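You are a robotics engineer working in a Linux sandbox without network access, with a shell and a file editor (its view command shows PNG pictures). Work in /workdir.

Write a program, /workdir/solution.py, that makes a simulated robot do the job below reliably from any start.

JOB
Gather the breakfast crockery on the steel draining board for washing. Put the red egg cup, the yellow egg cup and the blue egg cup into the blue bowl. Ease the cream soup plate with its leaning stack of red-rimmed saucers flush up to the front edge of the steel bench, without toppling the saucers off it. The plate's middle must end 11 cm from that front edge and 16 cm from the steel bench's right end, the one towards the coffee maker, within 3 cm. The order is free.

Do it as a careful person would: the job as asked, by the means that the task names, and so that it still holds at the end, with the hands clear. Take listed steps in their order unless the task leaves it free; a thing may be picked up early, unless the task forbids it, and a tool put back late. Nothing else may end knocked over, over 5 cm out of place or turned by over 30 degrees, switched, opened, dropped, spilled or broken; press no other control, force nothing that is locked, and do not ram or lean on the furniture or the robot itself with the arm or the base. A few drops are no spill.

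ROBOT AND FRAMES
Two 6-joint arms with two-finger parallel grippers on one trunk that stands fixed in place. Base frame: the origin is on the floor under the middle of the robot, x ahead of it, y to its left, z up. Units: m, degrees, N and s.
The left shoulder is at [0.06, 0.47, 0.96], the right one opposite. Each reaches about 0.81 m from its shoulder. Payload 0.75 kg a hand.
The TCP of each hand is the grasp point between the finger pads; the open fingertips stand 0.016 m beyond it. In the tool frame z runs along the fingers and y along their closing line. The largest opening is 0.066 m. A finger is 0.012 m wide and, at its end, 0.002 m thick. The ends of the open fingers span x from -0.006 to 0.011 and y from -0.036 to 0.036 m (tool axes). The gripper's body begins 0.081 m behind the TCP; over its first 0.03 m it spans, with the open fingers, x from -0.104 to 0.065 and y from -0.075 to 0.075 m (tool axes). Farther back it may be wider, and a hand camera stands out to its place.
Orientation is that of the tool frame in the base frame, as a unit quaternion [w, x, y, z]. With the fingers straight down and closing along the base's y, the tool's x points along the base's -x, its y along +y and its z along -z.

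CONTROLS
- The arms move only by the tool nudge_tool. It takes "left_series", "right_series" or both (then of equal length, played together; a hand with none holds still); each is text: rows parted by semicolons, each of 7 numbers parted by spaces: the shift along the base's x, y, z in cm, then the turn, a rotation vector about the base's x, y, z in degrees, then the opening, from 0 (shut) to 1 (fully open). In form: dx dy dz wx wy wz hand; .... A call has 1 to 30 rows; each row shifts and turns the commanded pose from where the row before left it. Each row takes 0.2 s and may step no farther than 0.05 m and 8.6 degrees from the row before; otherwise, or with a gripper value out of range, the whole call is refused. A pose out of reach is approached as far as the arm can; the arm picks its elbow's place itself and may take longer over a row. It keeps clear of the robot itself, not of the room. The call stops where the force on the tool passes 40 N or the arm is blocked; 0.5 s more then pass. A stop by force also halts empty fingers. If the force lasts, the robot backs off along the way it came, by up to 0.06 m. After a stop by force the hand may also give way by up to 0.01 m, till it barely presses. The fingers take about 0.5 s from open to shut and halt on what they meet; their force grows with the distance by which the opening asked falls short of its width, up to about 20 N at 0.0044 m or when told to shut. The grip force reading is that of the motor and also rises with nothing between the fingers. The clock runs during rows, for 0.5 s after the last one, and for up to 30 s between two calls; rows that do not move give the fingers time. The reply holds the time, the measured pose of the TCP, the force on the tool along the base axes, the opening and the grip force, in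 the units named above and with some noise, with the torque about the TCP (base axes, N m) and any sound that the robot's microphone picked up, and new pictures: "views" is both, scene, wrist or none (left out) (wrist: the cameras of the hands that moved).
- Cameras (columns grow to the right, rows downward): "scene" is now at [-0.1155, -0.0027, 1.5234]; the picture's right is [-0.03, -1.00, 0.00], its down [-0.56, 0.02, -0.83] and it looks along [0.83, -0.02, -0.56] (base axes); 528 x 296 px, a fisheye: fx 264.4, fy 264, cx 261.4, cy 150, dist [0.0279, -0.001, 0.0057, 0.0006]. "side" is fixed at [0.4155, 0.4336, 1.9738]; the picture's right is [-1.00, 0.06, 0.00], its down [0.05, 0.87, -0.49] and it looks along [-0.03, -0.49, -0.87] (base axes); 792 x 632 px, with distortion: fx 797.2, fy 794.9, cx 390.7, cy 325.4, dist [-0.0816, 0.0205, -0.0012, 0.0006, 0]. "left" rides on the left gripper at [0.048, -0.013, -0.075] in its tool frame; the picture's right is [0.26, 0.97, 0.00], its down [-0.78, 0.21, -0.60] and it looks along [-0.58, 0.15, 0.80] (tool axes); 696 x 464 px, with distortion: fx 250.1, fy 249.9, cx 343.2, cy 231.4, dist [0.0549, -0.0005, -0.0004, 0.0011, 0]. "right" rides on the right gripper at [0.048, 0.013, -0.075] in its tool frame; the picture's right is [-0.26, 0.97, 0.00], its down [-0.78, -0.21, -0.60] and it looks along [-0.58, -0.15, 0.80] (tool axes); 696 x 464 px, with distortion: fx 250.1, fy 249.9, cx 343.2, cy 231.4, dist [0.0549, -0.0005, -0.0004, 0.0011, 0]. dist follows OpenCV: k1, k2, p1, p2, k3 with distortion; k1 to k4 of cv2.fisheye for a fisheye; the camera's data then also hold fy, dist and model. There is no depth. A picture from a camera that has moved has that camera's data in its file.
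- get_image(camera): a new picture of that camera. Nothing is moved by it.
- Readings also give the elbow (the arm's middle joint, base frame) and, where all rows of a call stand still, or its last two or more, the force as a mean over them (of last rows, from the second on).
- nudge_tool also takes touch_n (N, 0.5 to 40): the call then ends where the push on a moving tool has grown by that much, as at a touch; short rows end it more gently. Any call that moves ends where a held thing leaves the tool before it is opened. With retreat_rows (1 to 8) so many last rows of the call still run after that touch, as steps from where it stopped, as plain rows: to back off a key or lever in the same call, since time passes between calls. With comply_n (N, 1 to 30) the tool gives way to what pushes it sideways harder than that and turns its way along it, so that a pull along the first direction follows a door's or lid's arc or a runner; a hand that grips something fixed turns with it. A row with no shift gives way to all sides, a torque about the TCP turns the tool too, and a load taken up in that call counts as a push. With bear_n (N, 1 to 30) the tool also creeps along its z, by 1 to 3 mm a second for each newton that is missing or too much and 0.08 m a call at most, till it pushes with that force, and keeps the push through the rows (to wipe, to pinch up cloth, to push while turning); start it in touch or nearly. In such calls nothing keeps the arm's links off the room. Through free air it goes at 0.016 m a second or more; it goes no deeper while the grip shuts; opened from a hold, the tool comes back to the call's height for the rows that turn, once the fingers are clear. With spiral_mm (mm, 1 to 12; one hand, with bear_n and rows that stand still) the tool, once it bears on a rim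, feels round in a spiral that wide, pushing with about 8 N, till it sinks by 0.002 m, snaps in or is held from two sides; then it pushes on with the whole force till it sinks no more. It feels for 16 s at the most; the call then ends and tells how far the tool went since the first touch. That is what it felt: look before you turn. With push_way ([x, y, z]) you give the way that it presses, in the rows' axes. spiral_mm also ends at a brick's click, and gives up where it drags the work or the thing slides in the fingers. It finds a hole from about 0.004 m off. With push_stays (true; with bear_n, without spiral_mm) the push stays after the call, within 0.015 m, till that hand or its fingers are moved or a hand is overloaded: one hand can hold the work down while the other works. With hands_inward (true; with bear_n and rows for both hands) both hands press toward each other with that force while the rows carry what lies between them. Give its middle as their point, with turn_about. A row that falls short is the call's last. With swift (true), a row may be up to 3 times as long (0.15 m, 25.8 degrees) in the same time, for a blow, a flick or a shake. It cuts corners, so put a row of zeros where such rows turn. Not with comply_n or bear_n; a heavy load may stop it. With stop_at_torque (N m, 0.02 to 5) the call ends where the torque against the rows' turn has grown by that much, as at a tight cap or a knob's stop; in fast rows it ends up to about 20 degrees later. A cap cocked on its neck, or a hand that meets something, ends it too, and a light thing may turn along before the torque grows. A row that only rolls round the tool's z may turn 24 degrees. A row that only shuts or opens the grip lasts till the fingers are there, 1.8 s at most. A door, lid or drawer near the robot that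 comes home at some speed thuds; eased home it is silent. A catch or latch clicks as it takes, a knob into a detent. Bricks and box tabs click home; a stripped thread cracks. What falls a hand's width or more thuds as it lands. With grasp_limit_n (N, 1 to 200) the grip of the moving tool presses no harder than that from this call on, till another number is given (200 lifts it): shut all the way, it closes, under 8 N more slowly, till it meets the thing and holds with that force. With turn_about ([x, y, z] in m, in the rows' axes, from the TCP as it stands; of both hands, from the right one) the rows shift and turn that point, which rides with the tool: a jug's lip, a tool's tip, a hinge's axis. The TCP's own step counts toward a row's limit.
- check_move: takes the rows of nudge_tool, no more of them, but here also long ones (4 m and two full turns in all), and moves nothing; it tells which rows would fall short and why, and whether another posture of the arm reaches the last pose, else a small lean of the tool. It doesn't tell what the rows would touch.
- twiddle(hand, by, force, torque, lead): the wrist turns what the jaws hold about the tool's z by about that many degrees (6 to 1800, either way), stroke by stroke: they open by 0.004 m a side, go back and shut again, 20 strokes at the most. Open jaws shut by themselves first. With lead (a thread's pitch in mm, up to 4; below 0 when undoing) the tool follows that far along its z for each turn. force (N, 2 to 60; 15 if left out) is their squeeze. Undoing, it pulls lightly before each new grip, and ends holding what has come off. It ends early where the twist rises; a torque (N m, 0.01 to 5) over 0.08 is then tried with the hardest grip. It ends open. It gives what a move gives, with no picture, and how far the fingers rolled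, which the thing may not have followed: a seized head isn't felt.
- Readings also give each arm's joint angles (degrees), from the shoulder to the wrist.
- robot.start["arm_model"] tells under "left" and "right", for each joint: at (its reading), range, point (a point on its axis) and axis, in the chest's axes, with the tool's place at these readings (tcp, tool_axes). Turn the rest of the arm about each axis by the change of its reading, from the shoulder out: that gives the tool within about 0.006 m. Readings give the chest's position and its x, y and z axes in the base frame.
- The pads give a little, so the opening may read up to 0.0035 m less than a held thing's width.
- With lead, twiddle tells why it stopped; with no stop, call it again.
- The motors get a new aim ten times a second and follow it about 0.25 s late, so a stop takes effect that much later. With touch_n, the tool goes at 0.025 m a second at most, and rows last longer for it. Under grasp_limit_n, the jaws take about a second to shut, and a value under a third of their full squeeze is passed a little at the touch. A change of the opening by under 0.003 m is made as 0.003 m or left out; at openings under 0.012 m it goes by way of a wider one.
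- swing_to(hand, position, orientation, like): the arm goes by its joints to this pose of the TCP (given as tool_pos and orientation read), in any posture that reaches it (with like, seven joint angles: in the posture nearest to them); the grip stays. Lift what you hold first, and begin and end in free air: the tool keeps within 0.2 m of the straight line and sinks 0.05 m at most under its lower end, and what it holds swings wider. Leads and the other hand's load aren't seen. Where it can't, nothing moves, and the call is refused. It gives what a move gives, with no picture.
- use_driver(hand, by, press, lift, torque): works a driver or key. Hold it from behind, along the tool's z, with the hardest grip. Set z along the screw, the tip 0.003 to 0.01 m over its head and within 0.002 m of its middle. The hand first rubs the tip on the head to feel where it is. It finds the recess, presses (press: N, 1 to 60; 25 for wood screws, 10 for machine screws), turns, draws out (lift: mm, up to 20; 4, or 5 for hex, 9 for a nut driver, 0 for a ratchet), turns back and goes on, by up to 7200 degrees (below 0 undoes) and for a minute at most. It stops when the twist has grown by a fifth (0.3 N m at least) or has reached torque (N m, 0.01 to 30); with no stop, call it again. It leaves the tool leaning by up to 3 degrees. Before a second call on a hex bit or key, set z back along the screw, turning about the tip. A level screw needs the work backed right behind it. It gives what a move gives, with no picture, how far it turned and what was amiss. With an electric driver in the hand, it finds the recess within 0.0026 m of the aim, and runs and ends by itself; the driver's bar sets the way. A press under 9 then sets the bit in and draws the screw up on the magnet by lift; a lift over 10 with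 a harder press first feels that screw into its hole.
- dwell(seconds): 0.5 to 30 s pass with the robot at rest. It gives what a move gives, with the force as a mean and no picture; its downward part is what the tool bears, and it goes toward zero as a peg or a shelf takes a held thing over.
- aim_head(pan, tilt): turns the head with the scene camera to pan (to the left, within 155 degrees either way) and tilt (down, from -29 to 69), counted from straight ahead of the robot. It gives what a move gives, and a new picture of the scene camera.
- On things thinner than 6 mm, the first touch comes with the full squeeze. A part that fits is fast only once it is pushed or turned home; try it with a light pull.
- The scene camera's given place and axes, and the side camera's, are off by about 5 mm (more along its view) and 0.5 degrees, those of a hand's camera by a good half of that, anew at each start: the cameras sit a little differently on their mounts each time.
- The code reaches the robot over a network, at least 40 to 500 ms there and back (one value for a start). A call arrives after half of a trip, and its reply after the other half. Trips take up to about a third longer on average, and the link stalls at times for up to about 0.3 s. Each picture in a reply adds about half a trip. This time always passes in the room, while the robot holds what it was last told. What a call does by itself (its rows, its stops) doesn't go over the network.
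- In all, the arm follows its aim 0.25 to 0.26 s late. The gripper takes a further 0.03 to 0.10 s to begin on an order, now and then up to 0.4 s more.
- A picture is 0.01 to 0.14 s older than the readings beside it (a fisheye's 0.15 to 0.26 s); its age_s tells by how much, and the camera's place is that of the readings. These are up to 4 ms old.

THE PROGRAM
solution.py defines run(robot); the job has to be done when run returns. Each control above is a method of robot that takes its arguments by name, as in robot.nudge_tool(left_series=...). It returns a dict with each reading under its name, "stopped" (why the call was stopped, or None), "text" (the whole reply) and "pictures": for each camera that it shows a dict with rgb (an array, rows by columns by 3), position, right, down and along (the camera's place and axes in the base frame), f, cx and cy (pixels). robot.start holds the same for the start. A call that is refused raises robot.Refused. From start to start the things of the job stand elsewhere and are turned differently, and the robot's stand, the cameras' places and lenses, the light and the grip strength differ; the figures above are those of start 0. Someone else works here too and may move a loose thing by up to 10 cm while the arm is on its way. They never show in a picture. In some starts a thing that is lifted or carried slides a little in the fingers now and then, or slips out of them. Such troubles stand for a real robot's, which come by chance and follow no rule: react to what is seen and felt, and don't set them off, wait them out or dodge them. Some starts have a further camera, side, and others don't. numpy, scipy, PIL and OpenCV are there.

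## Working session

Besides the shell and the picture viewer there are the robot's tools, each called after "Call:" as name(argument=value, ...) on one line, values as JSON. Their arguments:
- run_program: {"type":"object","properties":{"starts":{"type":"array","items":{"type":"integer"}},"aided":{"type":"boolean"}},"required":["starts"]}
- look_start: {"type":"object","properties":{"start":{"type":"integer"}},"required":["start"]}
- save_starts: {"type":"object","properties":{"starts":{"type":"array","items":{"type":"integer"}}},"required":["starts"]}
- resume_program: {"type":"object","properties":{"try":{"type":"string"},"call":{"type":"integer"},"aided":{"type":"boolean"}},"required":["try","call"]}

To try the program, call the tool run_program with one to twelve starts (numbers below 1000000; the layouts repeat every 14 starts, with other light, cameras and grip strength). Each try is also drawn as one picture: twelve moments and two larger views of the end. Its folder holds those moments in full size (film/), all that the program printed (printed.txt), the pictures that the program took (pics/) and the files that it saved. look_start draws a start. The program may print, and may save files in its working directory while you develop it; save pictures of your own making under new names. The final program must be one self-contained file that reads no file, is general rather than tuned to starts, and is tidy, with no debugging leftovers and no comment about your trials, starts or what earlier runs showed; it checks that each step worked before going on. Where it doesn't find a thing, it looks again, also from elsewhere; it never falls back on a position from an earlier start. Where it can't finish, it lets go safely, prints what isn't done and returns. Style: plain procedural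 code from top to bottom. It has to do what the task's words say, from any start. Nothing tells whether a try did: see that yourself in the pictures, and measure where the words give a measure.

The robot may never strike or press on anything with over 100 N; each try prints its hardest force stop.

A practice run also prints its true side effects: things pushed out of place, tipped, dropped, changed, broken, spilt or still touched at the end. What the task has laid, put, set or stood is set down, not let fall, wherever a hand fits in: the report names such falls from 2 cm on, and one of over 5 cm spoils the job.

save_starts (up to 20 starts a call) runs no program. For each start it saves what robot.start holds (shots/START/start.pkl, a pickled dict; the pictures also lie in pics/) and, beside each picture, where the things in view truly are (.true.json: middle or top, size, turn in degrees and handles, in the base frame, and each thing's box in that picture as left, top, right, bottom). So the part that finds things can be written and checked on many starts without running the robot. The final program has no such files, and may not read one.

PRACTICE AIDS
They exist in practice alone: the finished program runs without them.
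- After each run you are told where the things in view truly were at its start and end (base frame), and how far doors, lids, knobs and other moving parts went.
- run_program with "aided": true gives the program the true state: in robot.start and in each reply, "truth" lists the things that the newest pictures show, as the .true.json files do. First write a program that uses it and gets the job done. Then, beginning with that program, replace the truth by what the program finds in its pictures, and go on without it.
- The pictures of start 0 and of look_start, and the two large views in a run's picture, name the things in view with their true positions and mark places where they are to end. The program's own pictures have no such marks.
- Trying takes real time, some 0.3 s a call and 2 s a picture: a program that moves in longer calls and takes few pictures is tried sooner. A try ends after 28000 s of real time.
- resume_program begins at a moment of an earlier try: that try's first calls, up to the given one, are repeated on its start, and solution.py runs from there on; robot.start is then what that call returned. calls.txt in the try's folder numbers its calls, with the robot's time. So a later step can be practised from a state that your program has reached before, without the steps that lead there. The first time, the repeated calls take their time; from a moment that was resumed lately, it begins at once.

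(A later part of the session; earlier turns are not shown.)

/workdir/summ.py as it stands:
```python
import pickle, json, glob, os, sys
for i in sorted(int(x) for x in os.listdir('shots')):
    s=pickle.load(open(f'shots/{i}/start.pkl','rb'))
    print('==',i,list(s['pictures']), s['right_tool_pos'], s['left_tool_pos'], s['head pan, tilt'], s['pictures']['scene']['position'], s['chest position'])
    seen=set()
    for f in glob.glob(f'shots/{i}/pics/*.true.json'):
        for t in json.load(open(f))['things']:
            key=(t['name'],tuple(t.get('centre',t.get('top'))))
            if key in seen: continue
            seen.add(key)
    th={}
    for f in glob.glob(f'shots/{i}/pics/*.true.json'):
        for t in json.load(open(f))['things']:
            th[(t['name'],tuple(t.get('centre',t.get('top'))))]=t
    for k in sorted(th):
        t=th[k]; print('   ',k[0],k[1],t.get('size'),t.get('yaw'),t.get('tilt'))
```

View /workdir/m_a.png

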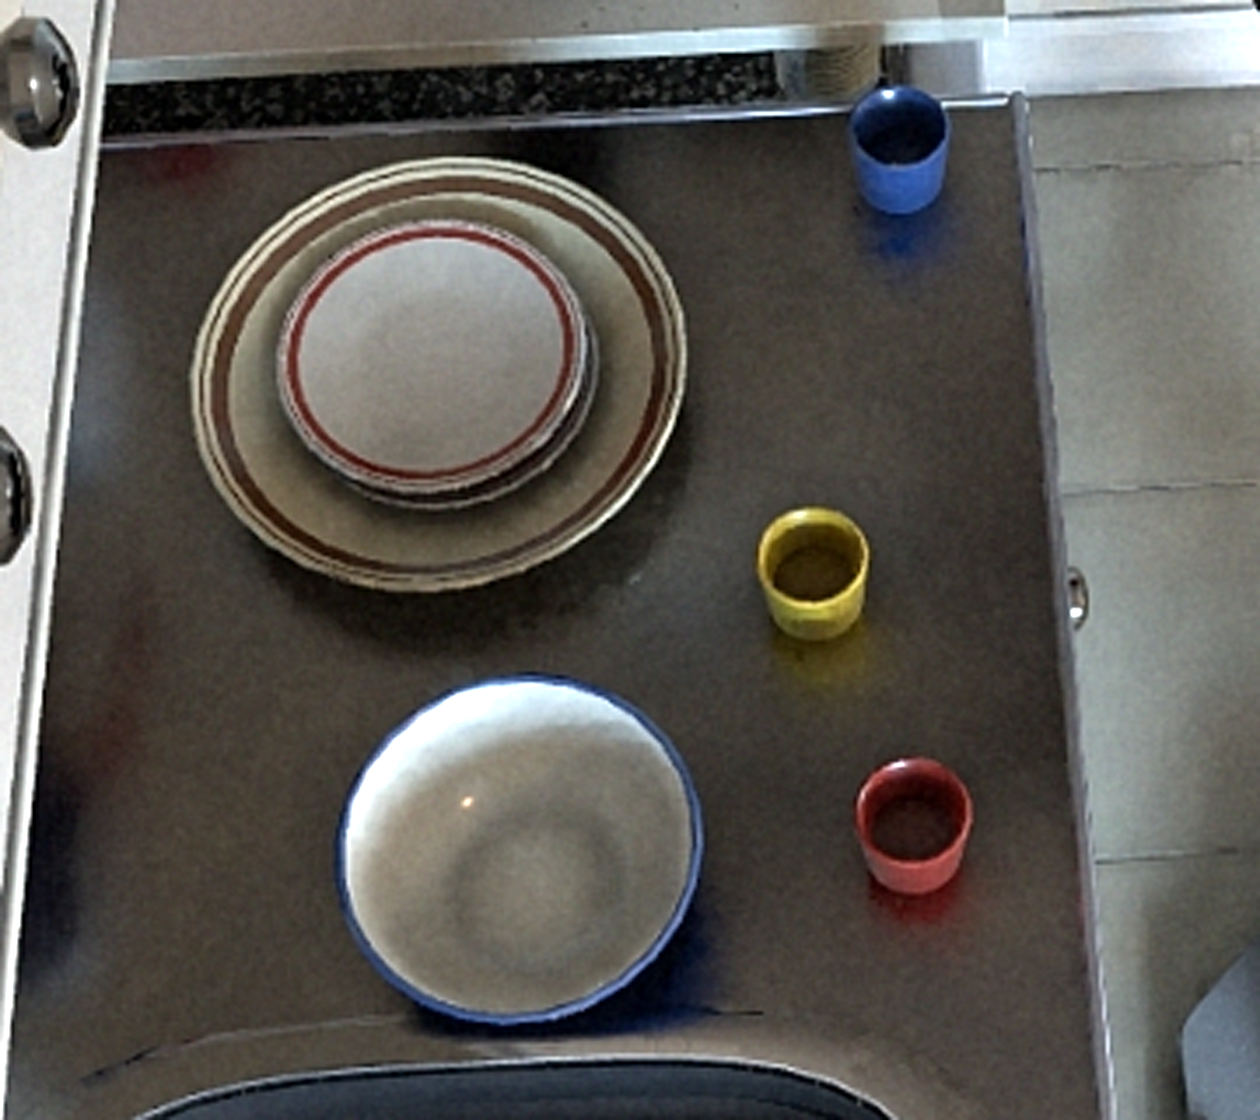

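View /workdir/m_b.png

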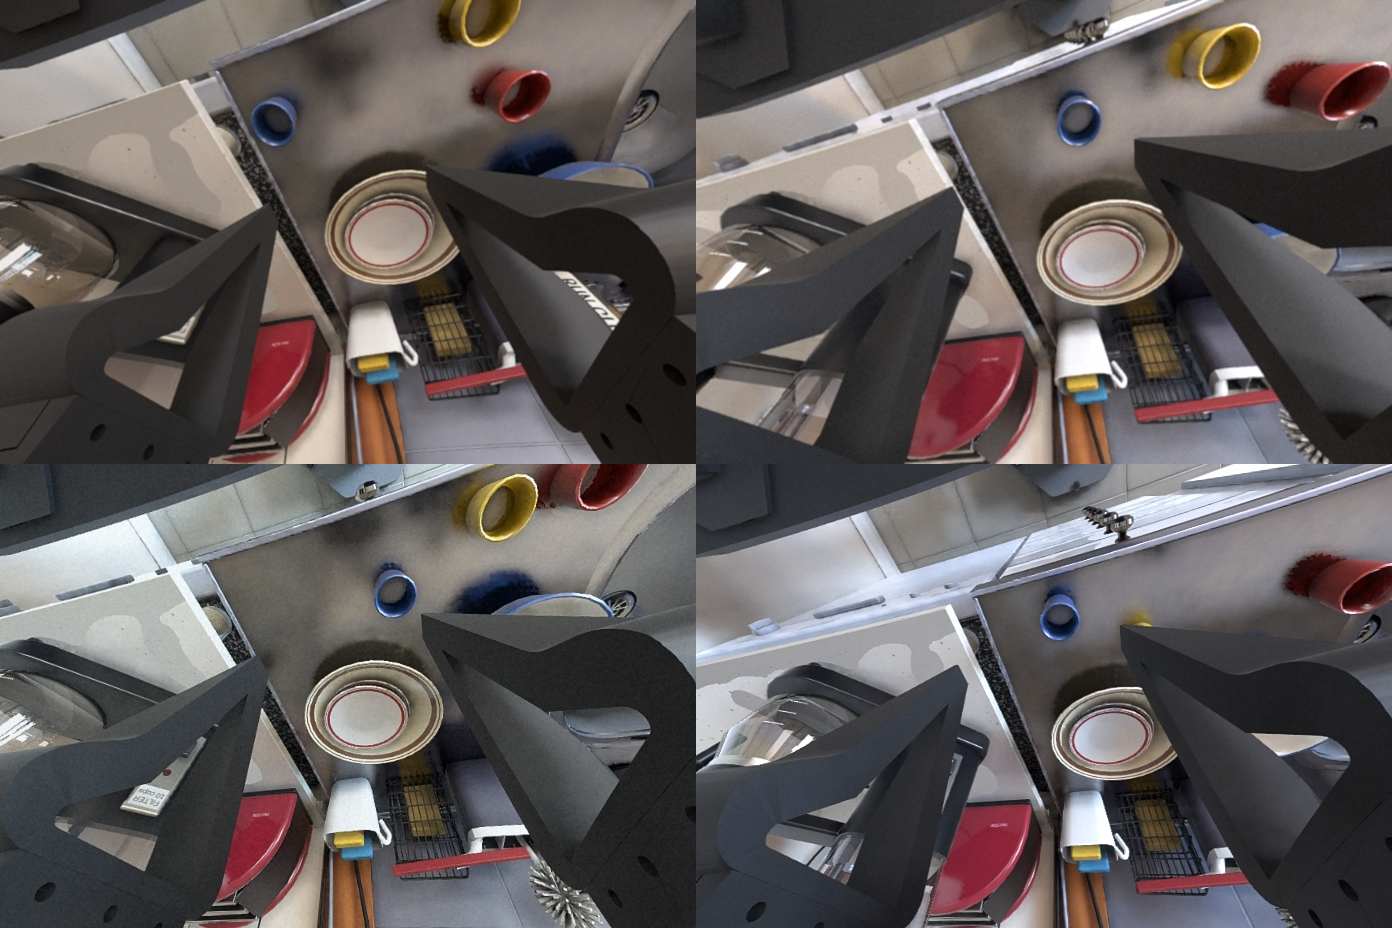

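```bash
mkdir -p /workdir/dev; cd /workdir; mv summ.py dev/; cat > dev/geo.py <<'E'
import numpy as np, cv2, pickle, json, glob
def axes(p): return np.array([p['right'],p['down'],p['along']],float)
def project(p, P):
    P=np.asarray(P,float); q=(P-np.asarray(p['position']))@axes(p).T
    d=p['dist']; z=np.maximum(q[...,2],1e-6); x=q[...,0]/z; y=q[...,1]/z
    if p['model']=='fisheye':
        r=np.hypot(q[...,0],q[...,1])+1e-12; t=np.arctan2(r,q[...,2]); t2=t*t
        s=t*(1+t2*(d[0]+t2*(d[1]+t2*(d[2]+t2*d[3]))))/r
        u,v=q[...,0]*s,q[...,1]*s
    else:
        r2=x*x+y*y; s=1+r2*(d[0]+r2*(d[1]+r2*d[4]))
        u=x*s+2*d[2]*x*y+d[3]*(r2+2*x*x); v=y*s+d[2]*(r2+2*y*y)+2*d[3]*x*y
    return np.stack([p['f']*u+p['cx'],p['fy']*v+p['cy']],-1)
def rays(p, uv):
    uv=np.asarray(uv,float).reshape(-1,1,2); K=np.array([[p['f'],0,p['cx']],[0,p['fy'],p['cy']],[0,0,1]])
    d=np.asarray(p['dist'],float)
    n=(cv2.fisheye.undistortPoints(uv,K,d) if p['model']=='fisheye' else cv2.undistortPoints(uv,K,d)).reshape(-1,2)
    r=np.c_[n,np.ones(len(n))]@axes(p)
    return r/np.linalg.norm(r,axis=1,keepdims=True)
def on_plane(p,uv,z,ax=2):
    r=rays(p,uv); c=np.asarray(p['position']); return c+r*((z-c[ax])/r[:,ax])[:,None]
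def tri(*obs):
    A=np.zeros((3,3)); b=np.zeros(3)
    for p,uv in obs:
        r=rays(p,uv)[0]; M=np.eye(3)-np.outer(r,r); A+=M; b+=M@np.asarray(p['position'])
    return np.linalg.solve(A,b)
def start(i): return pickle.load(open(f'/workdir/shots/{i}/start.pkl','rb'))
def loadpic(f):
    p=json.load(open(f[:-4]+'.json')); p['rgb']=cv2.imread(f)[...,::-1].copy()
    for k in ('position','right','down','along','dist'): p[k]=np.array(p[k],float)
    return p
def topview(p,x0,x1,y0,y1,z,res):
    X,Y=np.meshgrid(np.arange(x1,x0,-res),np.arange(y1,y0,-res),indexing='ij')
    uv=project(p,np.stack([X,Y,X*0+z],-1)).astype(np.float32)
    return cv2.remap(p['rgb'],uv[...,0],uv[...,1],cv2.INTER_CUBIC)
E
cd dev; python3 -c "
from geo import *
np.set_printoptions(precision=3,suppress=True)
P=start(0)['pictures']; sc,sd,r=P['scene'],P['side'],P['right']
k=tri((sc,(232.3,19)),(sd,(122,243))); print('knob',k, tri((sc,(192.6,21)),(sd,(107,360))))
for x in (k[0]+0.02,k[0]+0.04): print(on_plane(sc,[(232,34),(232,57),(357,58)],x,0))
print('bottle foot',on_plane(sc,[(229,149)],0.9),'caddy',on_plane(sc,[(241,151),(264,151),(277,143),(305,148)],0.9))
print('bottle top',on_plane(sc,[(227,101)],0.80,0))
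print('sink',on_plane(sc,[(219,170),(213,205),(195,222),(170,225),(200,155)],0.9))
print('corner',on_plane(sc,[(357,233)],0.9),on_plane(sd,[(411,247),(441,560),(150,259)],0.9))
print('table',on_plane(sd,[(700,124),(550,600)],0.83))
im=topview(sd,0.25,0.85,-0.45,0.35,0.9,0.001); im2=topview(sc,0.25,0.85,-0.45,0.35,0.9,0.001)
cv2.imwrite('../m_a.png',cv2.convertScaleAbs(np.hstack([im,im2])[...,::-1],alpha=1.5))
"
```

```text
knob [0.611 0.053 1.451] [0.61  0.16  1.452]
[[ 0.631  0.056  1.407]
 [ 0.631  0.059  1.341]
 [ 0.631 -0.31   1.345]]
[[ 0.651  0.058  1.404]
 [ 0.651  0.06   1.336]
 [ 0.651 -0.318  1.34 ]]
bottle foot [[0.821 0.108 0.9  ]] caddy [[ 0.804  0.056  0.9  ]
 [ 0.801 -0.041  0.9  ]
 [ 0.862 -0.1    0.9  ]
 [ 0.819 -0.218  0.9  ]]
bottle top [[0.8   0.099 1.13 ]]
sink [[0.677 0.136 0.9  ]
 [0.49  0.138 0.9  ]
 [0.416 0.187 0.9  ]
 [0.401 0.266 0.9  ]
 [0.779 0.227 0.9  ]]
corner [[ 0.351 -0.306  0.9  ]] [[ 0.34  -0.308  0.9  ]
 [ 0.335  0.199  0.9  ]
 [ 0.766 -0.31   0.9  ]]
table [[-0.248 -0.617  0.83 ]
 [ 0.183  0.249  0.83 ]]
```

View /workdir/m_a.png

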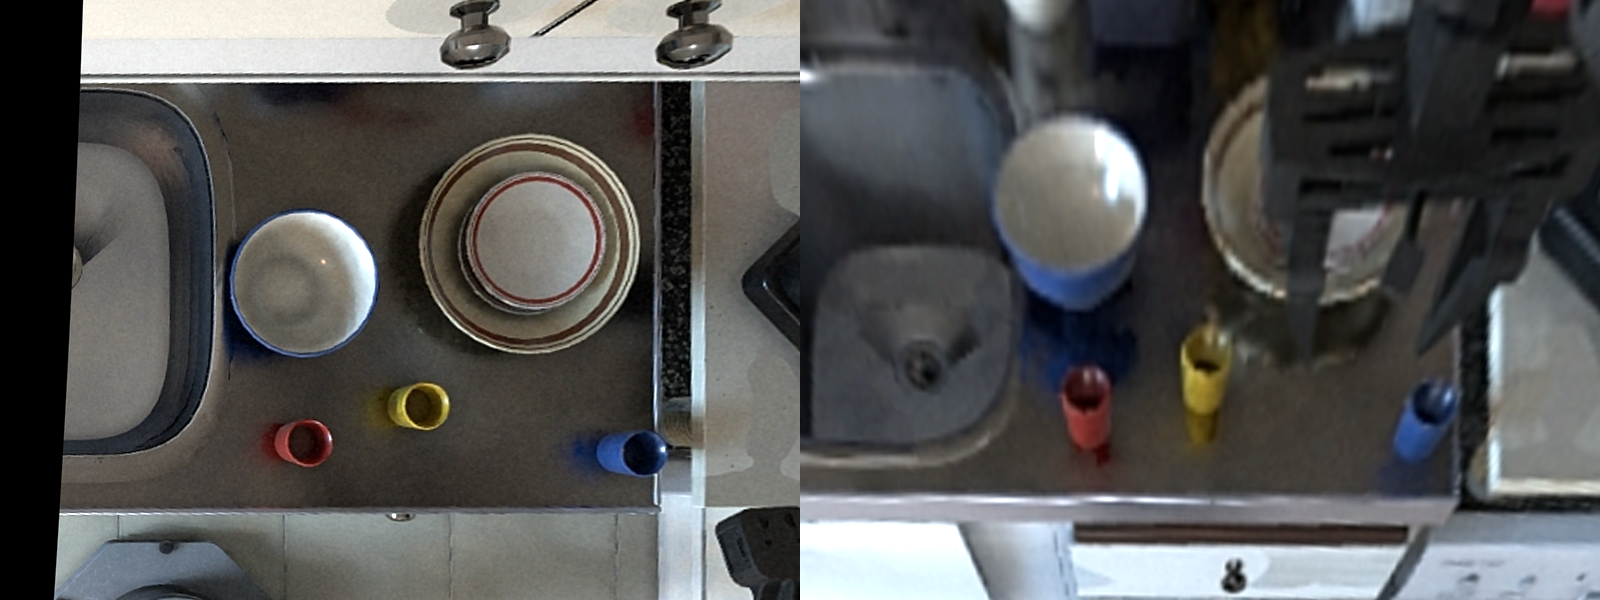

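```bash
cd /workdir; cat > dev/explib.py <<'E'
import numpy as np, cv2, pickle
from scipy.spatial.transform import Rotation as Rot
np.set_printoptions(precision=4,suppress=True,linewidth=160)
SH={'left':np.array([0.06,0.47,0.96]),'right':np.array([0.06,-0.47,0.96])}
def pose(r,h):
    w,x,y,z=r[h+'_orientation']; return np.array(r[h+'_tool_pos']),Rot.from_quat([x,y,z,w])
def att(yaw,tilt):
    a,t=np.radians([yaw,tilt]); z=np.array([np.sin(t)*np.cos(a),np.sin(t)*np.sin(a),-np.cos(t)]); y=np.array([-np.sin(a),np.cos(a),0])
    return Rot.from_matrix(np.c_[np.cross(y,z),y,z])
def bearing(h,p): return np.degrees(np.arctan2(p[1]-SH[h][1],p[0]-SH[h][0]))
class Arm:
    def __init__(s,robot): s.robot=robot; s.r=robot.start; s.g={'left':1,'right':1}; s.log=[]
    def go(s,h,p,R=None,g=None,step=0.035,views='none',still=0,**kw):
        p0,R0=pose(s.r,h); R=R0 if R is None else R
        if g is not None: s.g[h]=g
        d=np.array(p)-p0; w=(R*R0.inv()).as_rotvec(degrees=True)
        n=int(max(1,np.ceil(np.linalg.norm(d)/step),np.ceil(np.linalg.norm(w)/7)))
        row=' '.join('%.3f'%v for v in [*(d*100/n),*(w/n),s.g[h]])
        s.r=s.robot.nudge_tool(**{h+'_series':';'.join([row]*n+['0 0 0 0 0 0 %.3f'%s.g[h]]*still)},views=views,**kw)
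        p1,R1=pose(s.r,h)
        print(h,'t',s.r['time'],'to',np.array(p),'err mm',(p1-p)*1000,'deg',(R1*R.inv()).as_rotvec(degrees=True).round(1),'F',s.r[h+'_contact_force'],'w',s.r[h+'_grip_width'],'q',s.r[h+'_joint angles'],s.r['stopped'])
        s.log.append(s.r)
        return s.r
    def pic(s,c):
        r=s.robot.get_image(camera=c); s.log.append(r); return r
    def save(s): pickle.dump(s.log,open('log.pkl','wb'))
E
cat > dev/e1.py <<'E'
def run(robot):
    a=Arm(robot)
    T=robot.start['truth']; print(type(T), str(T)[:600])
    p=[0.17,-0.33,1.15]; a.go('right',p,att(bearing('right',p),0)); a.go('right',p,att(bearing('right',p),0)); a.go('right',p,att(bearing('right',p),0))
    r=robot.aim_head(pan=-5,tilt=45); print(r['text']); a.log.append(r)
    r=a.pic('scene'); print(list(r), r['text'])
    # look at the right hand with the left camera
    p=[0.30,-0.05,1.10]; a.go('right',p,att(0,0)); a.go('right',p,att(0,0))
    p=[0.28,0.24,1.15]; a.go('left',p,att(-90,55)); a.go('left',p,att(-90,55),views='both')
    p=[0.30,-0.05,1.10]; a.go('right',p,att(90,0)); a.pic('left'); a.pic('scene')
    a.go('right',p,att(90,0),g=0,still=3); a.pic('left'); a.pic('right')
    p=[0.17,-0.33,1.15]; a.go('right',p,att(bearing('right',p),0),g=1)
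    # hover over the red cup
    c=np.array([0.41,0.062,0.932]); R=att(bearing('left',c),25); z=R.as_matrix()[:,2]
    for d in (0.15,0.1,0.06,0.035):
        a.go('left',c-z*d,R); a.go('left',c-z*d,R,views='both')
    a.go('left',c-z*0.12,R)
    b=np.array([0.56,0.074,1.02]); R=att(bearing('left',b),30)
    a.go('left',b,R); a.go('left',b,R,views='both')
    b[2]=0.95; a.go('left',b,R,g=0.7); a.go('left',b,R,views='both')
    b[2]=1.05; a.go('left',b,R)
    print(robot.check_move(left_series='30 0 0 0 0 0 1'))
    a.save()
E
cat dev/explib.py dev/e1.py > solution.py
```

```text
(no output)
```

Call:
run_program(starts=[0], aided=true)

```text
start 0: the program ran to its end; ended at 40 s after 31 calls; force stops 0; side effects: none; picture: runs/002_start0/film.png
truly, at the start (base frame, m): egg cup middle [0.399, -0.258, 0.92], turned -163.0 degrees; bowl middle [0.56, 0.074, 0.932], turned 163.0 degrees; egg cup middle [0.41, 0.062, 0.92], turned 26.0 degrees; egg cup middle [0.445, -0.05, 0.92], turned -105.0 degrees; soup plate middle [0.6, -0.15, 0.92], turned -90.0 degrees; steel draining board top [0.55, -0.08, 0.9], turned -90.0 degrees; coffee maker switch middle [0.524, -0.386, 1.01], turned to -0.0 degrees (shut 0.0, open 24.0); saucer middle [0.605, -0.161, 0.925], turned -90.0 degrees; saucer middle [0.6, -0.156, 0.916], turned -90.0 degrees; small jar middle [0.43, -0.378, 0.851], turned -90.0 degrees
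truly, at the end (base frame, m): egg cup middle [0.399, -0.258, 0.92], turned -163.0 degrees; bowl middle [0.554, 0.077, 0.932], turned 162.0 degrees; egg cup middle [0.408, 0.003, 0.92], turned 30.0 degrees; egg cup middle [0.445, -0.05, 0.92], turned -105.0 degrees; soup plate middle [0.6, -0.15, 0.92], turned -90.0 degrees; steel draining board top [0.55, -0.08, 0.9], turned -90.0 degrees; sink squeegee middle [0.795, -0.051, 1.001], turned -90.0 degrees; saucer middle [0.6, -0.156, 0.916], turned -90.0 degrees; lid middle [0.825, 0.11, 1.088], turned -70.0 degrees; saucer middle [0.605, -0.161, 0.925], turned -90.0 degrees; pull-out bread board middle [0.591, -0.096, 0.836], slid to 0.0 (shut 0.0, open 0.32); sports bottle middle [0.825, 0.11, 0.991], turned -70.0 degrees; brush caddy middle [0.815, 0.012, 0.965], turned -90.0 degrees; dish brush middle [0.838, 0.043, 1.013], turned -93.0 degrees; top sink bench drawer middle [0.558, -0.096, 0.745], slid to 0.0 (shut 0.0, open 0.38); sponge middle [0.852, -0.095, 0.949]
truly, parts that move: coffee maker switch turns from 0 (shut) to 24 (open) degrees: -0 at the start, -0 to -0 on the way, -0 at the end; coffee maker water arm with the filter lid turns from 0 (shut) to 75 (open) degrees: 0 at the start, 0 to 0 on the way, 0 at the end; dishwasher power button slides from 0 (shut) to 4 (open) mm: -0 at the start, -0 to -0 on the way, -0 at the end; dishwasher start button slides from 0 (shut) to 4 (open) mm: -0 at the start, -0 to -0 on the way, -0 at the end; pull-out bread board slides from 0 (shut) to 320 (open) mm: 0 at the start, 0 to 0 on the way, 0 at the end; top sink bench drawer slides from 0 (shut) to 380 (open) mm: 0 at the start, 0 to 0 on the way, 0 at the end; second sink bench drawer slides from 0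 (shut) to 380 (open) mm: 0 at the start, 0 to 0 on the way, 0 at the end
ere)', 'left hand would fall short': 'row 1 (row 1: the arm is stretched; short by 0.298 m and 0.0 degrees; no clear posture reaches the last pose from here)', 'truth': [{'name': 'egg cup', 'centre': [0.399, -0.258, 0.92], 'size': [0.046, 0.046, 0.04], 'yaw': -163.0, 'tilt': 0, 'foot_top_z': [0.9, 0.94]}, {'name': 'bowl', 'centre': [0.554, 0.077, 0.932], 'size': [0.14, 0.133, 0.063], 'yaw': 162.0, 'tilt': 0, 'foot_top_z': [0.9, 0.963]}, {'name': 'egg cup', 'centre': [0.408, 0.003, 0.92], 'size': [0.046, 0.046, 0.04], 'yaw': 30.0, 'tilt': 0, 'foot_top_z': [0.9, 0.94]}, {'name': 'egg cup', 'centre': [0.445, -0.05, 0.92], 'size': [0.046, 0.046, 0.04], 'yaw': -105.0, 'tilt': 0, 'foot_top_z': [0.9, 0.94]}, {'name': 'soup plate', 'centre': [0.6, -0.15, 0.92], 'size': [0.194, 0.194, 0.04], 'yaw': -90.0, 'tilt': 0, 'foot_top_z': [0.9, 0.94]}, {'name': 'steel draining board', 'top': [0.55, -0.08, 0.9], 'size': [0.36, 0.34], 'yaw': -90.0}, {'name': 'sink squeegee', 'centre': [0.795, -0.051, 1.001], 'size': [0.184, 0.024, 0.211], 'yaw': -90.0, 'tilt': 14, 'foot_top_z': [0.876, 1.125]}, {'name': 'lid', 'centre': [0.825, 0.11, 1.088], 'size': [0.062, 0.062, 0.035], 'yaw': -70.0, 'tilt': 0, 'foot_top_z': [1.071, 1.106]}, {'name': 'saucer', 'centre': [0.6, -0.156, 0.916], 'size': [0.122, 0.122, 0.015], 'yaw': -90.0, 'tilt': 0, 'foot_top_z': [0.909, 0.924]}, {'name': 'saucer', 'centre': [0.605, -0.161, 0.925], 'size': [0.122, 0.122, 0.015], 'yaw': -90.0, 'tilt': 2, 'foot_top_z': [0.914, 0.935]}, {'name': 'sports bottle', 'centre': [0.825, 0.11, 0.991], 'size': [0.068, 0.068, 0.182], 'yaw': -70.0, 'tilt': 0, 'foot_top_z': [0.9, 1.082]}, {'name': 'pull-out bread board', 'centre': [0.591, -0.096, 0.836], 'handles': [[0.35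, -0.1, 0.835]], 'moves': 'slides', 'axis': [-1.0, 0.0, 0.0], 'now': 0.0, 'shut_open': [0.0, 0.32]}, {'name': 'brush caddy', 'centre': [0.815, 0.012, 0.965], 'size': [0.1, 0.078, 0.13], 'yaw': -90.0, 'tilt': 0, 'foot_top_z': [0.9, 1.03]}, {'name': 'dish brush', 'centre': [0.838, 0.043, 1.013], 'size': [0.048, 0.046, 0.222], 'yaw': -93.0, 'tilt': 14, 'foot_top_z': [0.898, 1.128]}, {'name': 'top sink bench drawer', 'centre': [0.558, -0.096, 0.745], 'handles': [[0.327, -0.096, 0.782]], 'moves': 'slides', 'axis': [-1.0, 0.0, 0.0], 'now': 0.0, 'shut_open': [0.0, 0.38]}, {'name': 'sponge', 'centre': [0.852, -0.095, 0.949], 'corners': [[0.866, -0.124, 0.918], [0.866, -0.066, 0.916], [0.838, -0.066, 0.918], [0.838, -0.124, 0.916]], 'top_z': 0.994}], 'pictures': {}}
```

```bash
cd /workdir/runs/002_start0; ls . pics; cut -c1-260 printed.txt | head -90
```

```text
.:
calls.txt
film
film.png
log.pkl
pics
printed.txt
solution.py

pics:
000_left.json
000_left.png
000_right.json
000_right.png
000_scene.json
000_scene.png
000_side.json
000_side.png
004_scene.json
004_scene.png
005_scene.json
005_scene.png
010_left.json
010_left.png
010_scene.json
010_scene.png
012_left.json
012_left.png
013_scene.json
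013_scene.png
015_left.json
015_left.png
016_right.json
016_right.png
020_left.json
020_left.png
020_scene.json
020_scene.png
022_left.json
022_left.png
022_scene.json
022_scene.png
024_left.json
024_left.png
024_scene.json
024_scene.png
026_left.json
026_left.png
026_scene.json
026_scene.png
029_left.json
029_left.png
029_scene.json
029_scene.png
031_left.json
031_left.png
031_scene.json
031_scene.png
<class 'list'> [{'name': 'egg cup', 'centre': [0.399, -0.258, 0.92], 'size': [0.046, 0.046, 0.04], 'yaw': -163.0, 'tilt': 0, 'foot_top_z': [0.9, 0.94]}, {'name': 'bowl', 'centre': [0.56, 0.074, 0.932], 'size': [0.14, 0.133, 0.063], 'yaw': 163.0, 'tilt': 0, 'fo
right t 2.4 to [ 0.17 -0.33  1.15] err mm [2.6 2.7 5.6] deg [ 0.5  0.8 -0.3] F [4.9, 7.9, 8.0] w 0.066 q [50.7, -30.0, 0.0, 99.4, 1.0, 110.8, -0.6] None
right t 3.3 to [ 0.17 -0.33  1.15] err mm [-1.2 -2.8 -0.2] deg [-0.   0.6  0.1] F [6.8, 5.4, 10.3] w 0.066 q [51.1, -31.4, 0.0, 101.4, 0.5, 110.4, -0.8] None
right t 4.2 to [ 0.17 -0.33  1.15] err mm [-1.3 -0.7 -1. ] deg [ 0.1 -0.1  0.4] F [5.2, 5.2, 7.5] w 0.066 q [52.2, -31.5, 0.0, 101.6, -0.2, 109.8, -0.1] None
time: 5.5
left_tool_pos: [0.3001, 0.4698, 1.1583]
left_orientation: [-0.004, -0.001, 1.0, 0.0]
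left_contact_force: [0.1, -0.4, -1.2]
left_wrist_torque: [0.07, -0.23, 0.01]
left_grip_width: 0.066
left_gripper_force: 0.1
left_joint angles: [0.1, -19.3, 0.0, 90.8, 0.0, 109.0, 0.1]
left_elbow: [0.0171, 0.47, 1.2629]
right_tool_pos: [0.1687, -0.3308, 1.149]
right_orientation: [0.002, -0.44, 0.898, -0.001]
right_contact_force: [4.7, 3.4, 4.9]
right_wrist_torque: [-0.17, 0.24, 0.07]
right_grip_width: 0.066
right_gripper_force: 0.2
right_joint angles: [52.2, -31.5, 0.0, 101.6, -0.2, 109.7, -0.1]
right_elbow: [-0.0049, -0.554, 1.247]
chest position: [0.0001, -0.0001, 0.96]
chest axes: [[1.0, 0.0, 0.0], [0.0, 1.0, 0.0], [0.0, 0.0, 1.0]]
head pan, tilt: [-5.0, 45.1]
['stopped', 'text', 'taken', 'truth', 'pictures'] taken
right t 8.3 to [ 0.3  -0.05  1.1 ] err mm [-0.3 -1.2 -3.8] deg [-1.  -0.7  0.1] F [-13.2, -22.8, -15.0] w 0.066 q [60.6, 30.8, 0.0, 37.9, -1.1, 111.8, 60.1] None
right t 9.2 to [ 0.3  -0.05  1.1 ] err mm [-0.7  0.8 -0.3] deg [-0.3 -0.2 -0.2] F [-11.4, -18.0, -11.9] w 0.066 q [60.5, 31.6, 0.0, 35.8, -0.3, 112.9, 60.5] None
left t 12.9 to [0.28 0.24 1.15] err mm [-0.7  3.   0. ] deg [-0.1  0.   0.4] F [-0.6, 3.1, 4.1] w 0.066 q [16.2, -25.0, 0.0, 113.6, 53.6, 77.3, -79.2] None
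left t 13.8 to [0.28 0.24 1.15] err mm [-1.  -0.5 -2.6] deg [-0.   0.6 -0.1] F [-5.1, 5.0, -1.8] w 0.066 q [16.9, -24.4, 0.0, 113.6, 53.7, 77.2, -79.2] None
right t 17.2 to [ 0.3  -0.05  1.1 ] err mm [-1.1 -0.8  2.2] deg [-0.3  1.5 -0.6] F [-14.0, -25.3, -16.0] w 0.066 q [59.9, 32.4, 0.0, 34.0, 1.2, 114.6, -29.1] None
right t 19.1 to [ 0.3  -0.05  1.1 ] err mm [  3.    2.5 -11.7] deg [-1.2  0.6  0.5] F [6.1, 9.6, 2.8] w 0.0 q [60.1, 32.7, 0.0, 36.2, -0.1, 112.5, -30.4] None
right t 22.4 to [ 0.17 -0.33  1.15] err mm [-0.3  1.6 15.4] deg [ 0.6 -1.9  0.5] F [4.3, 7.4, 8.0] w 0.0658 q [53.5, -30.9, 0.0, 98.0, -1.2, 111.3, 0.6] None
left t 24.6 to [0.3687 0.1101 1.0679] err mm [ 0.2749  0.8853 -2.5462] deg [ 0.3 -0.3 -0.5] F [-9.6, 12.4, -8.1] w 0.066 q [49.3, 5.7, 0.0, 85.4, -0.1, 63.9, -0.6] None
left t 25.5 to [0.3687 0.1101 1.0679] err mm [-0.2251 -1.3147 -0.7462] deg [ 0.1  0.1 -0. ] F [-11.6, 12.4, -7.9] w 0.066 q [49.5, 6.2, 0.0, 84.5, 0.0, 64.6, 0.1] None
left t 26.7 to [0.3825 0.0941 1.0226] err mm [ 0.6166 -0.7765  6.2692] deg [-0.2 -0.1  0.1] F [0.4, -3.3, 7.4] w 0.066 q [49.4, 10.5, 0.0, 86.1, 0.1, 58.3, -0.1] None
left t 27.6 to [0.3825 0.0941 1.0226] err mm [ 0.5166  0.0235 -0.2308] deg [-0.  -0.2 -0. ] F [1.3, -1.9, 6.2] w 0.066 q [49.4, 10.6, 0.0, 87.2, -0.1, 57.1, -0.1] None
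left t 28.8 to [0.3935 0.0812 0.9864] err mm [-0.6901  1.4541  0.1215] deg [ 0.1 -0.1  0. ] F [1.7, -0.5, 7.0] w 0.066 q [49.4, 14.8, 0.0, 88.2, -0.1, 52.1, 0.0] None
left t 29.7 to [0.3935 0.0812 0.9864] err mm [-0.8901  0.5541 -3.3785] deg [ 0.1  0.3 -0. ] F [-6.6, 6.7, -0.6] w 0.066 q [49.4, 15.1, 0.0, 88.2, 0.2, 51.9, -0.1] None
left t 30.8 to [0.4004 0.0732 0.9637] err mm [-1.5692  2.5732 -1.7208] deg [ 0.6  0.3 -0.1] F [-10.8, 12.2, -1.3] w 0.066 q [49.4, 18.0, 0.0, 88.1, -0.1, 49.7, -0.1] None
left t 31.6 to [0.4004 0.0732 0.9637] err mm [-0.1692 -0.4268 -1.2208] deg [ 0.1  0.3 -0. ] F [-10.6, 12.8, -1.9] w 0.066 q [49.4, 18.3, 0.0, 87.6, 0.3, 49.4, -0.2] None
left t 33.0 to [0.377  0.1005 1.0408] err mm [  4.2199  -4.5918 -17.3569] deg [ 1.   0.8 -0. ] F [0.1, 0.3, -8.9] w 0.066 q [49.4, 11.0, 0.0, 86.1, 0.0, 59.3, 0.0] None
left t 34.9 to [0.56  0.074 1.02 ] err mm [-3.1  0.5 14.6] deg [-0.9 -1.3 -0.2] F [-21.1, 17.9, -9.5] w 0.066 q [38.5, 38.9, 0.0, 41.8, -0.1, 67.8, -0.1] None
left t 35.8 to [0.56  0.074 1.02 ] err mm [ 1.4 -1.   0.5] deg [-0.  -0.1  0.1] F [-24.2, 18.6, -10.8] w 0.066 q [38.4, 41.4, 0.0, 39.4, 0.0, 69.1, 0.0] None
left t 37.2 to [0.56  0.074 0.95 ] err mm [  0.4   0.8 -17.7] deg [0.8 1.2 0.5] F [23.5, -19.3, 3.0] w 0.0455 q [38.3, 41.8, 0.0, 55.0, -0.1, 54.6, 0.4] None
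left t 38.1 to [0.56  0.074 0.95 ] err mm [ 0.2  0.6 -8.4] deg [ 0.4  0.4 -0. ] F [16.1, -12.9, -1.5] w 0.046 q [38.3, 40.9, 0.0, 55.2, 0.1, 54.6, -0.2] None
left t 39.8 to [0.56  0.074 1.05 ] err mm [ 1.5  0.1 28.8] deg [-1.5 -1.8 -0. ] F [-15.3, 12.4, -7.0] w 0.046 q [38.3, 46.6, 0.0, 18.8, 0.1, 82.1, -0.2] None
{'stopped': None, 'text': 'left hand would fall short: row 1 (row 1: the arm is stretched; short by 0.298 m and 0.0 degrees; no clear posture reaches the last pose from here)', 'left hand would fall short': 'row 1 (row 1: the arm is stretched; short by 0.298 m
```

View /workdir/runs/002_start0/film.png

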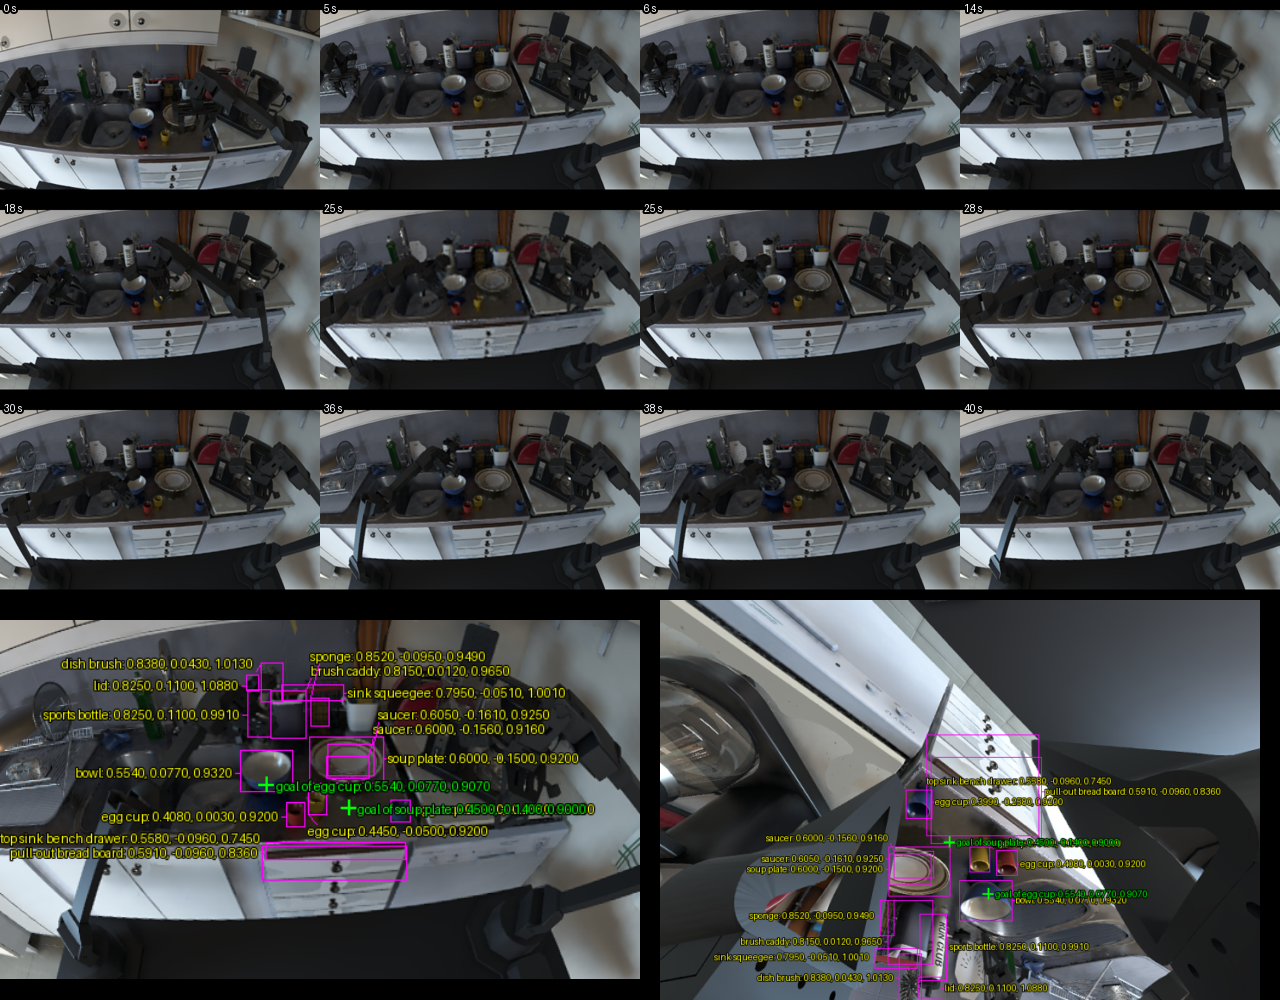

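```bash
cd /workdir; cat > dev/mont.py <<'E'
import sys, cv2, numpy as np
def mont(ims, cols, out, scale=1.0, gain=1.0):
    ims=[cv2.imread(i) if isinstance(i,str) else i for i in ims]
    ims=[cv2.resize(i,None,fx=scale,fy=scale,interpolation=cv2.INTER_AREA if scale<1 else cv2.INTER_CUBIC) for i in ims]
    h=max(i.shape[0] for i in ims); w=max(i.shape[1] for i in ims)
    rows=(len(ims)+cols-1)//cols; M=np.zeros((rows*h,cols*w,3),np.uint8)
    for k,i in enumerate(ims): M[k//cols*h:k//cols*h+i.shape[0],k%cols*w:k%cols*w+i.shape[1]]=i
    cv2.imwrite(out,cv2.convertScaleAbs(M,alpha=gain))
if __name__=='__main__':
    mont(sys.argv[4:],int(sys.argv[1]),'/workdir/m_a.png',float(sys.argv[2]),float(sys.argv[3]))
E
cd runs/002_start0/pics; python3 /workdir/dev/mont.py 2 1 1.3 010_left.png 012_left.png 015_left.png 016_right.png; mv /workdir/m_a.png /workdir/m_b.png;  python3 /workdir/dev/mont.py 2 1 1.0 020_left.png 022_left.png 024_left.png 026_left.png 029_left.png 031_left.png
```

```text
(no output)
```

View /workdir/m_b.png

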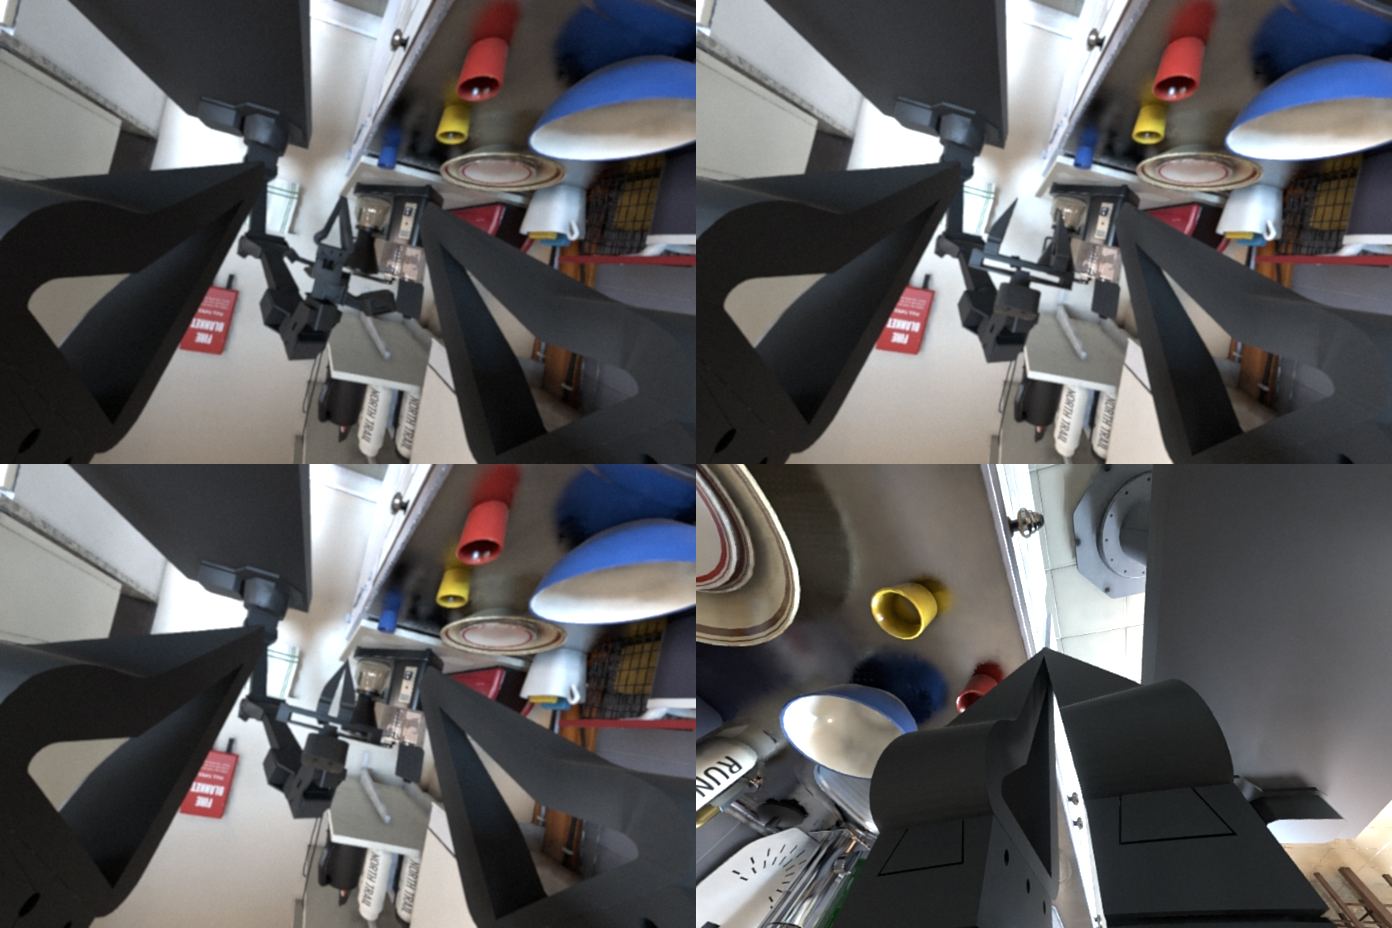

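View /workdir/m_a.png

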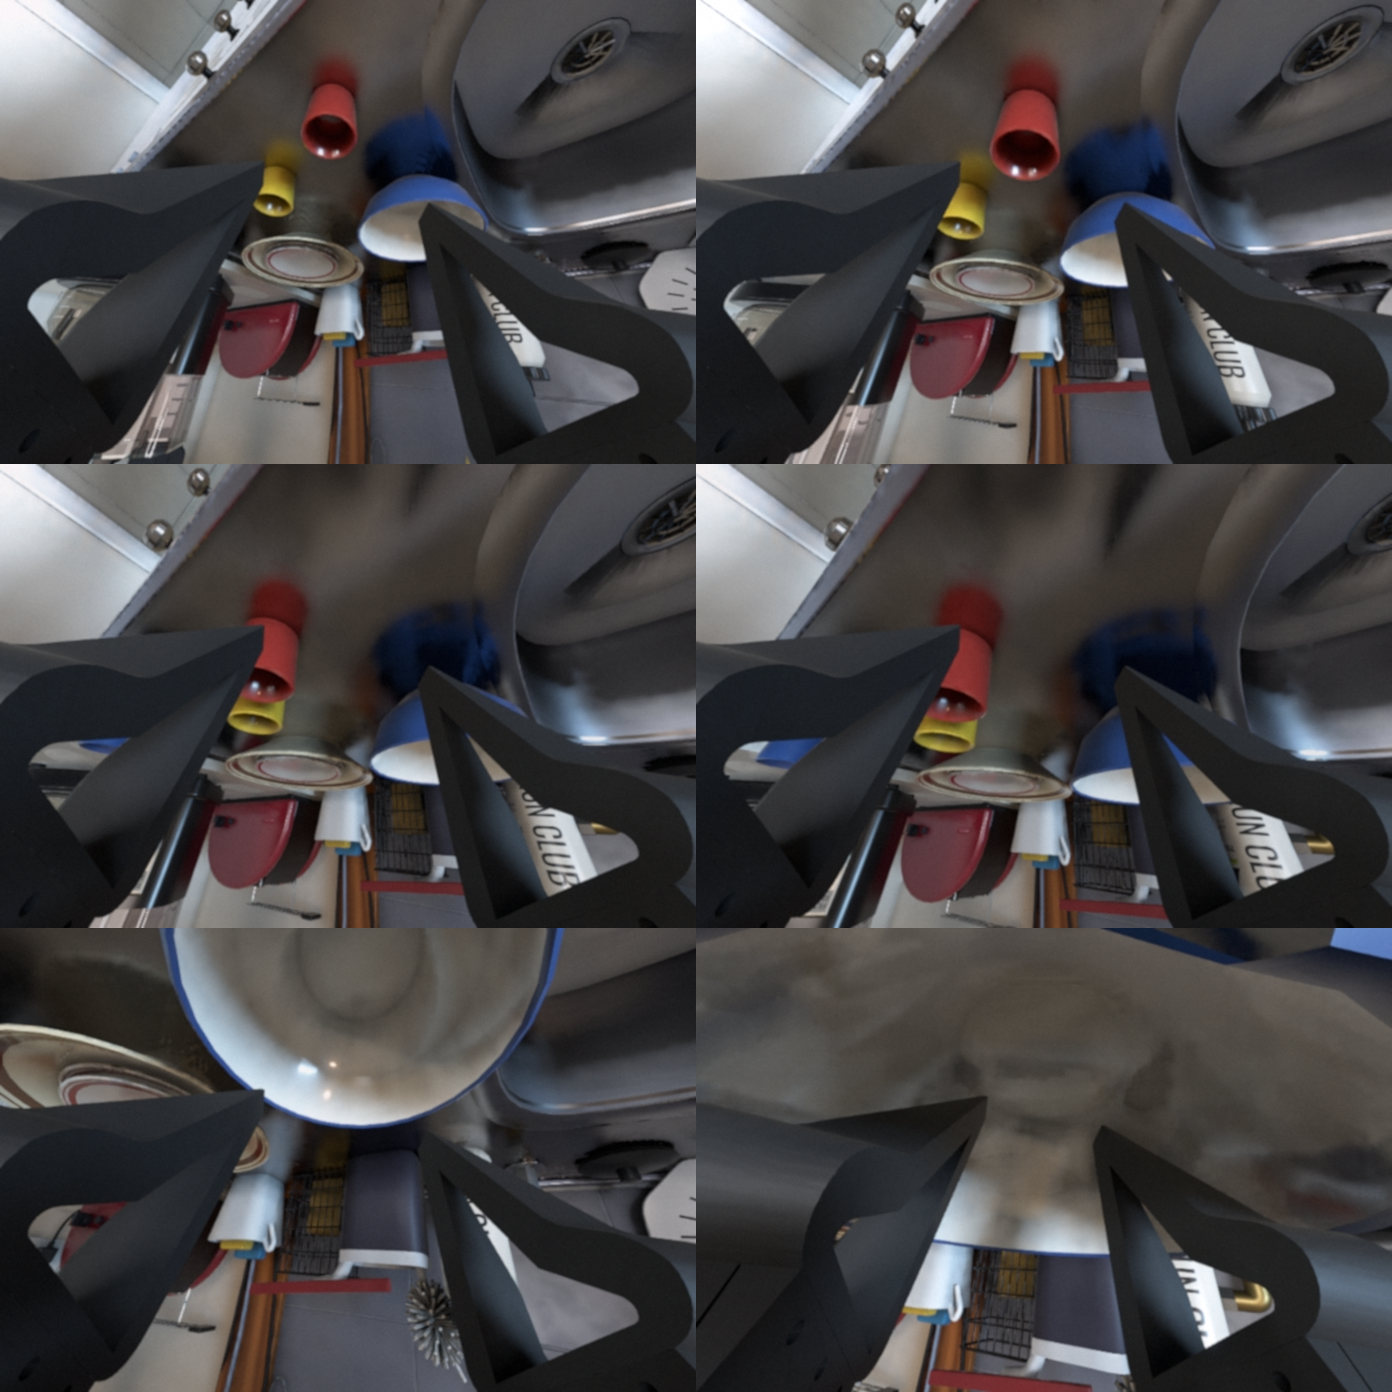

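```bash
cd /workdir/dev; cat > ov.py <<'E'
from geo import *
from mont import mont
def circ(c,r,z,n=60):
    a=np.linspace(0,2*np.pi,n); return np.c_[c[0]+r*np.cos(a),c[1]+r*np.sin(a),a*0+z]
def draw(im,p,P,col=(0,255,0)):
    q=(P-p['position'])@axes(p).T; uv=project(p,P)
    for (u,v),z in zip(uv,q[:,2]):
        if z>0.005 and abs(u)<5000 and abs(v)<5000: cv2.circle(im,(int(round(u)),int(round(v))),1,col,-1)
E
python3 -c "
from ov import *
d='/workdir/runs/002_start0/pics/'
ims=[]
for f in ['016_right','020_left','022_left','029_left']:
    p=loadpic(d+f+'.png'); im=p['rgb'][...,::-1].copy()
    for c in [(0.41,0.062),(0.445,-0.05),(0.399,-0.258)]: draw(im,p,circ(c,0.023,0.94,24)); draw(im,p,circ(c,0.019,0.9,24),(255,255,0))
    draw(im,p,circ((0.56,0.074),0.068,0.963)); draw(im,p,circ((0.6,-0.15),0.097,0.94))
    draw(im,p,np.linspace([0.34,-0.3,0.9],[0.34,0.4,0.9],100)); draw(im,p,np.linspace([0.34,-0.3,0.9],[0.8,-0.3,0.9],60))
    ims.append(im)
mont(ims,2,'/workdir/m_a.png')
a=cv2.imread(d+'010_left.png')[170:380,270:440]; b=cv2.imread(d+'012_left.png')[170:380,250:420]; c=cv2.imread(d+'013_scene.png')[50:190,230:380]
mont([a,b,cv2.resize(c,None,fx=1.13,fy=1.13)],3,'/workdir/m_b.png',3.2,2.0)
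"
```

```text
(no output)
```

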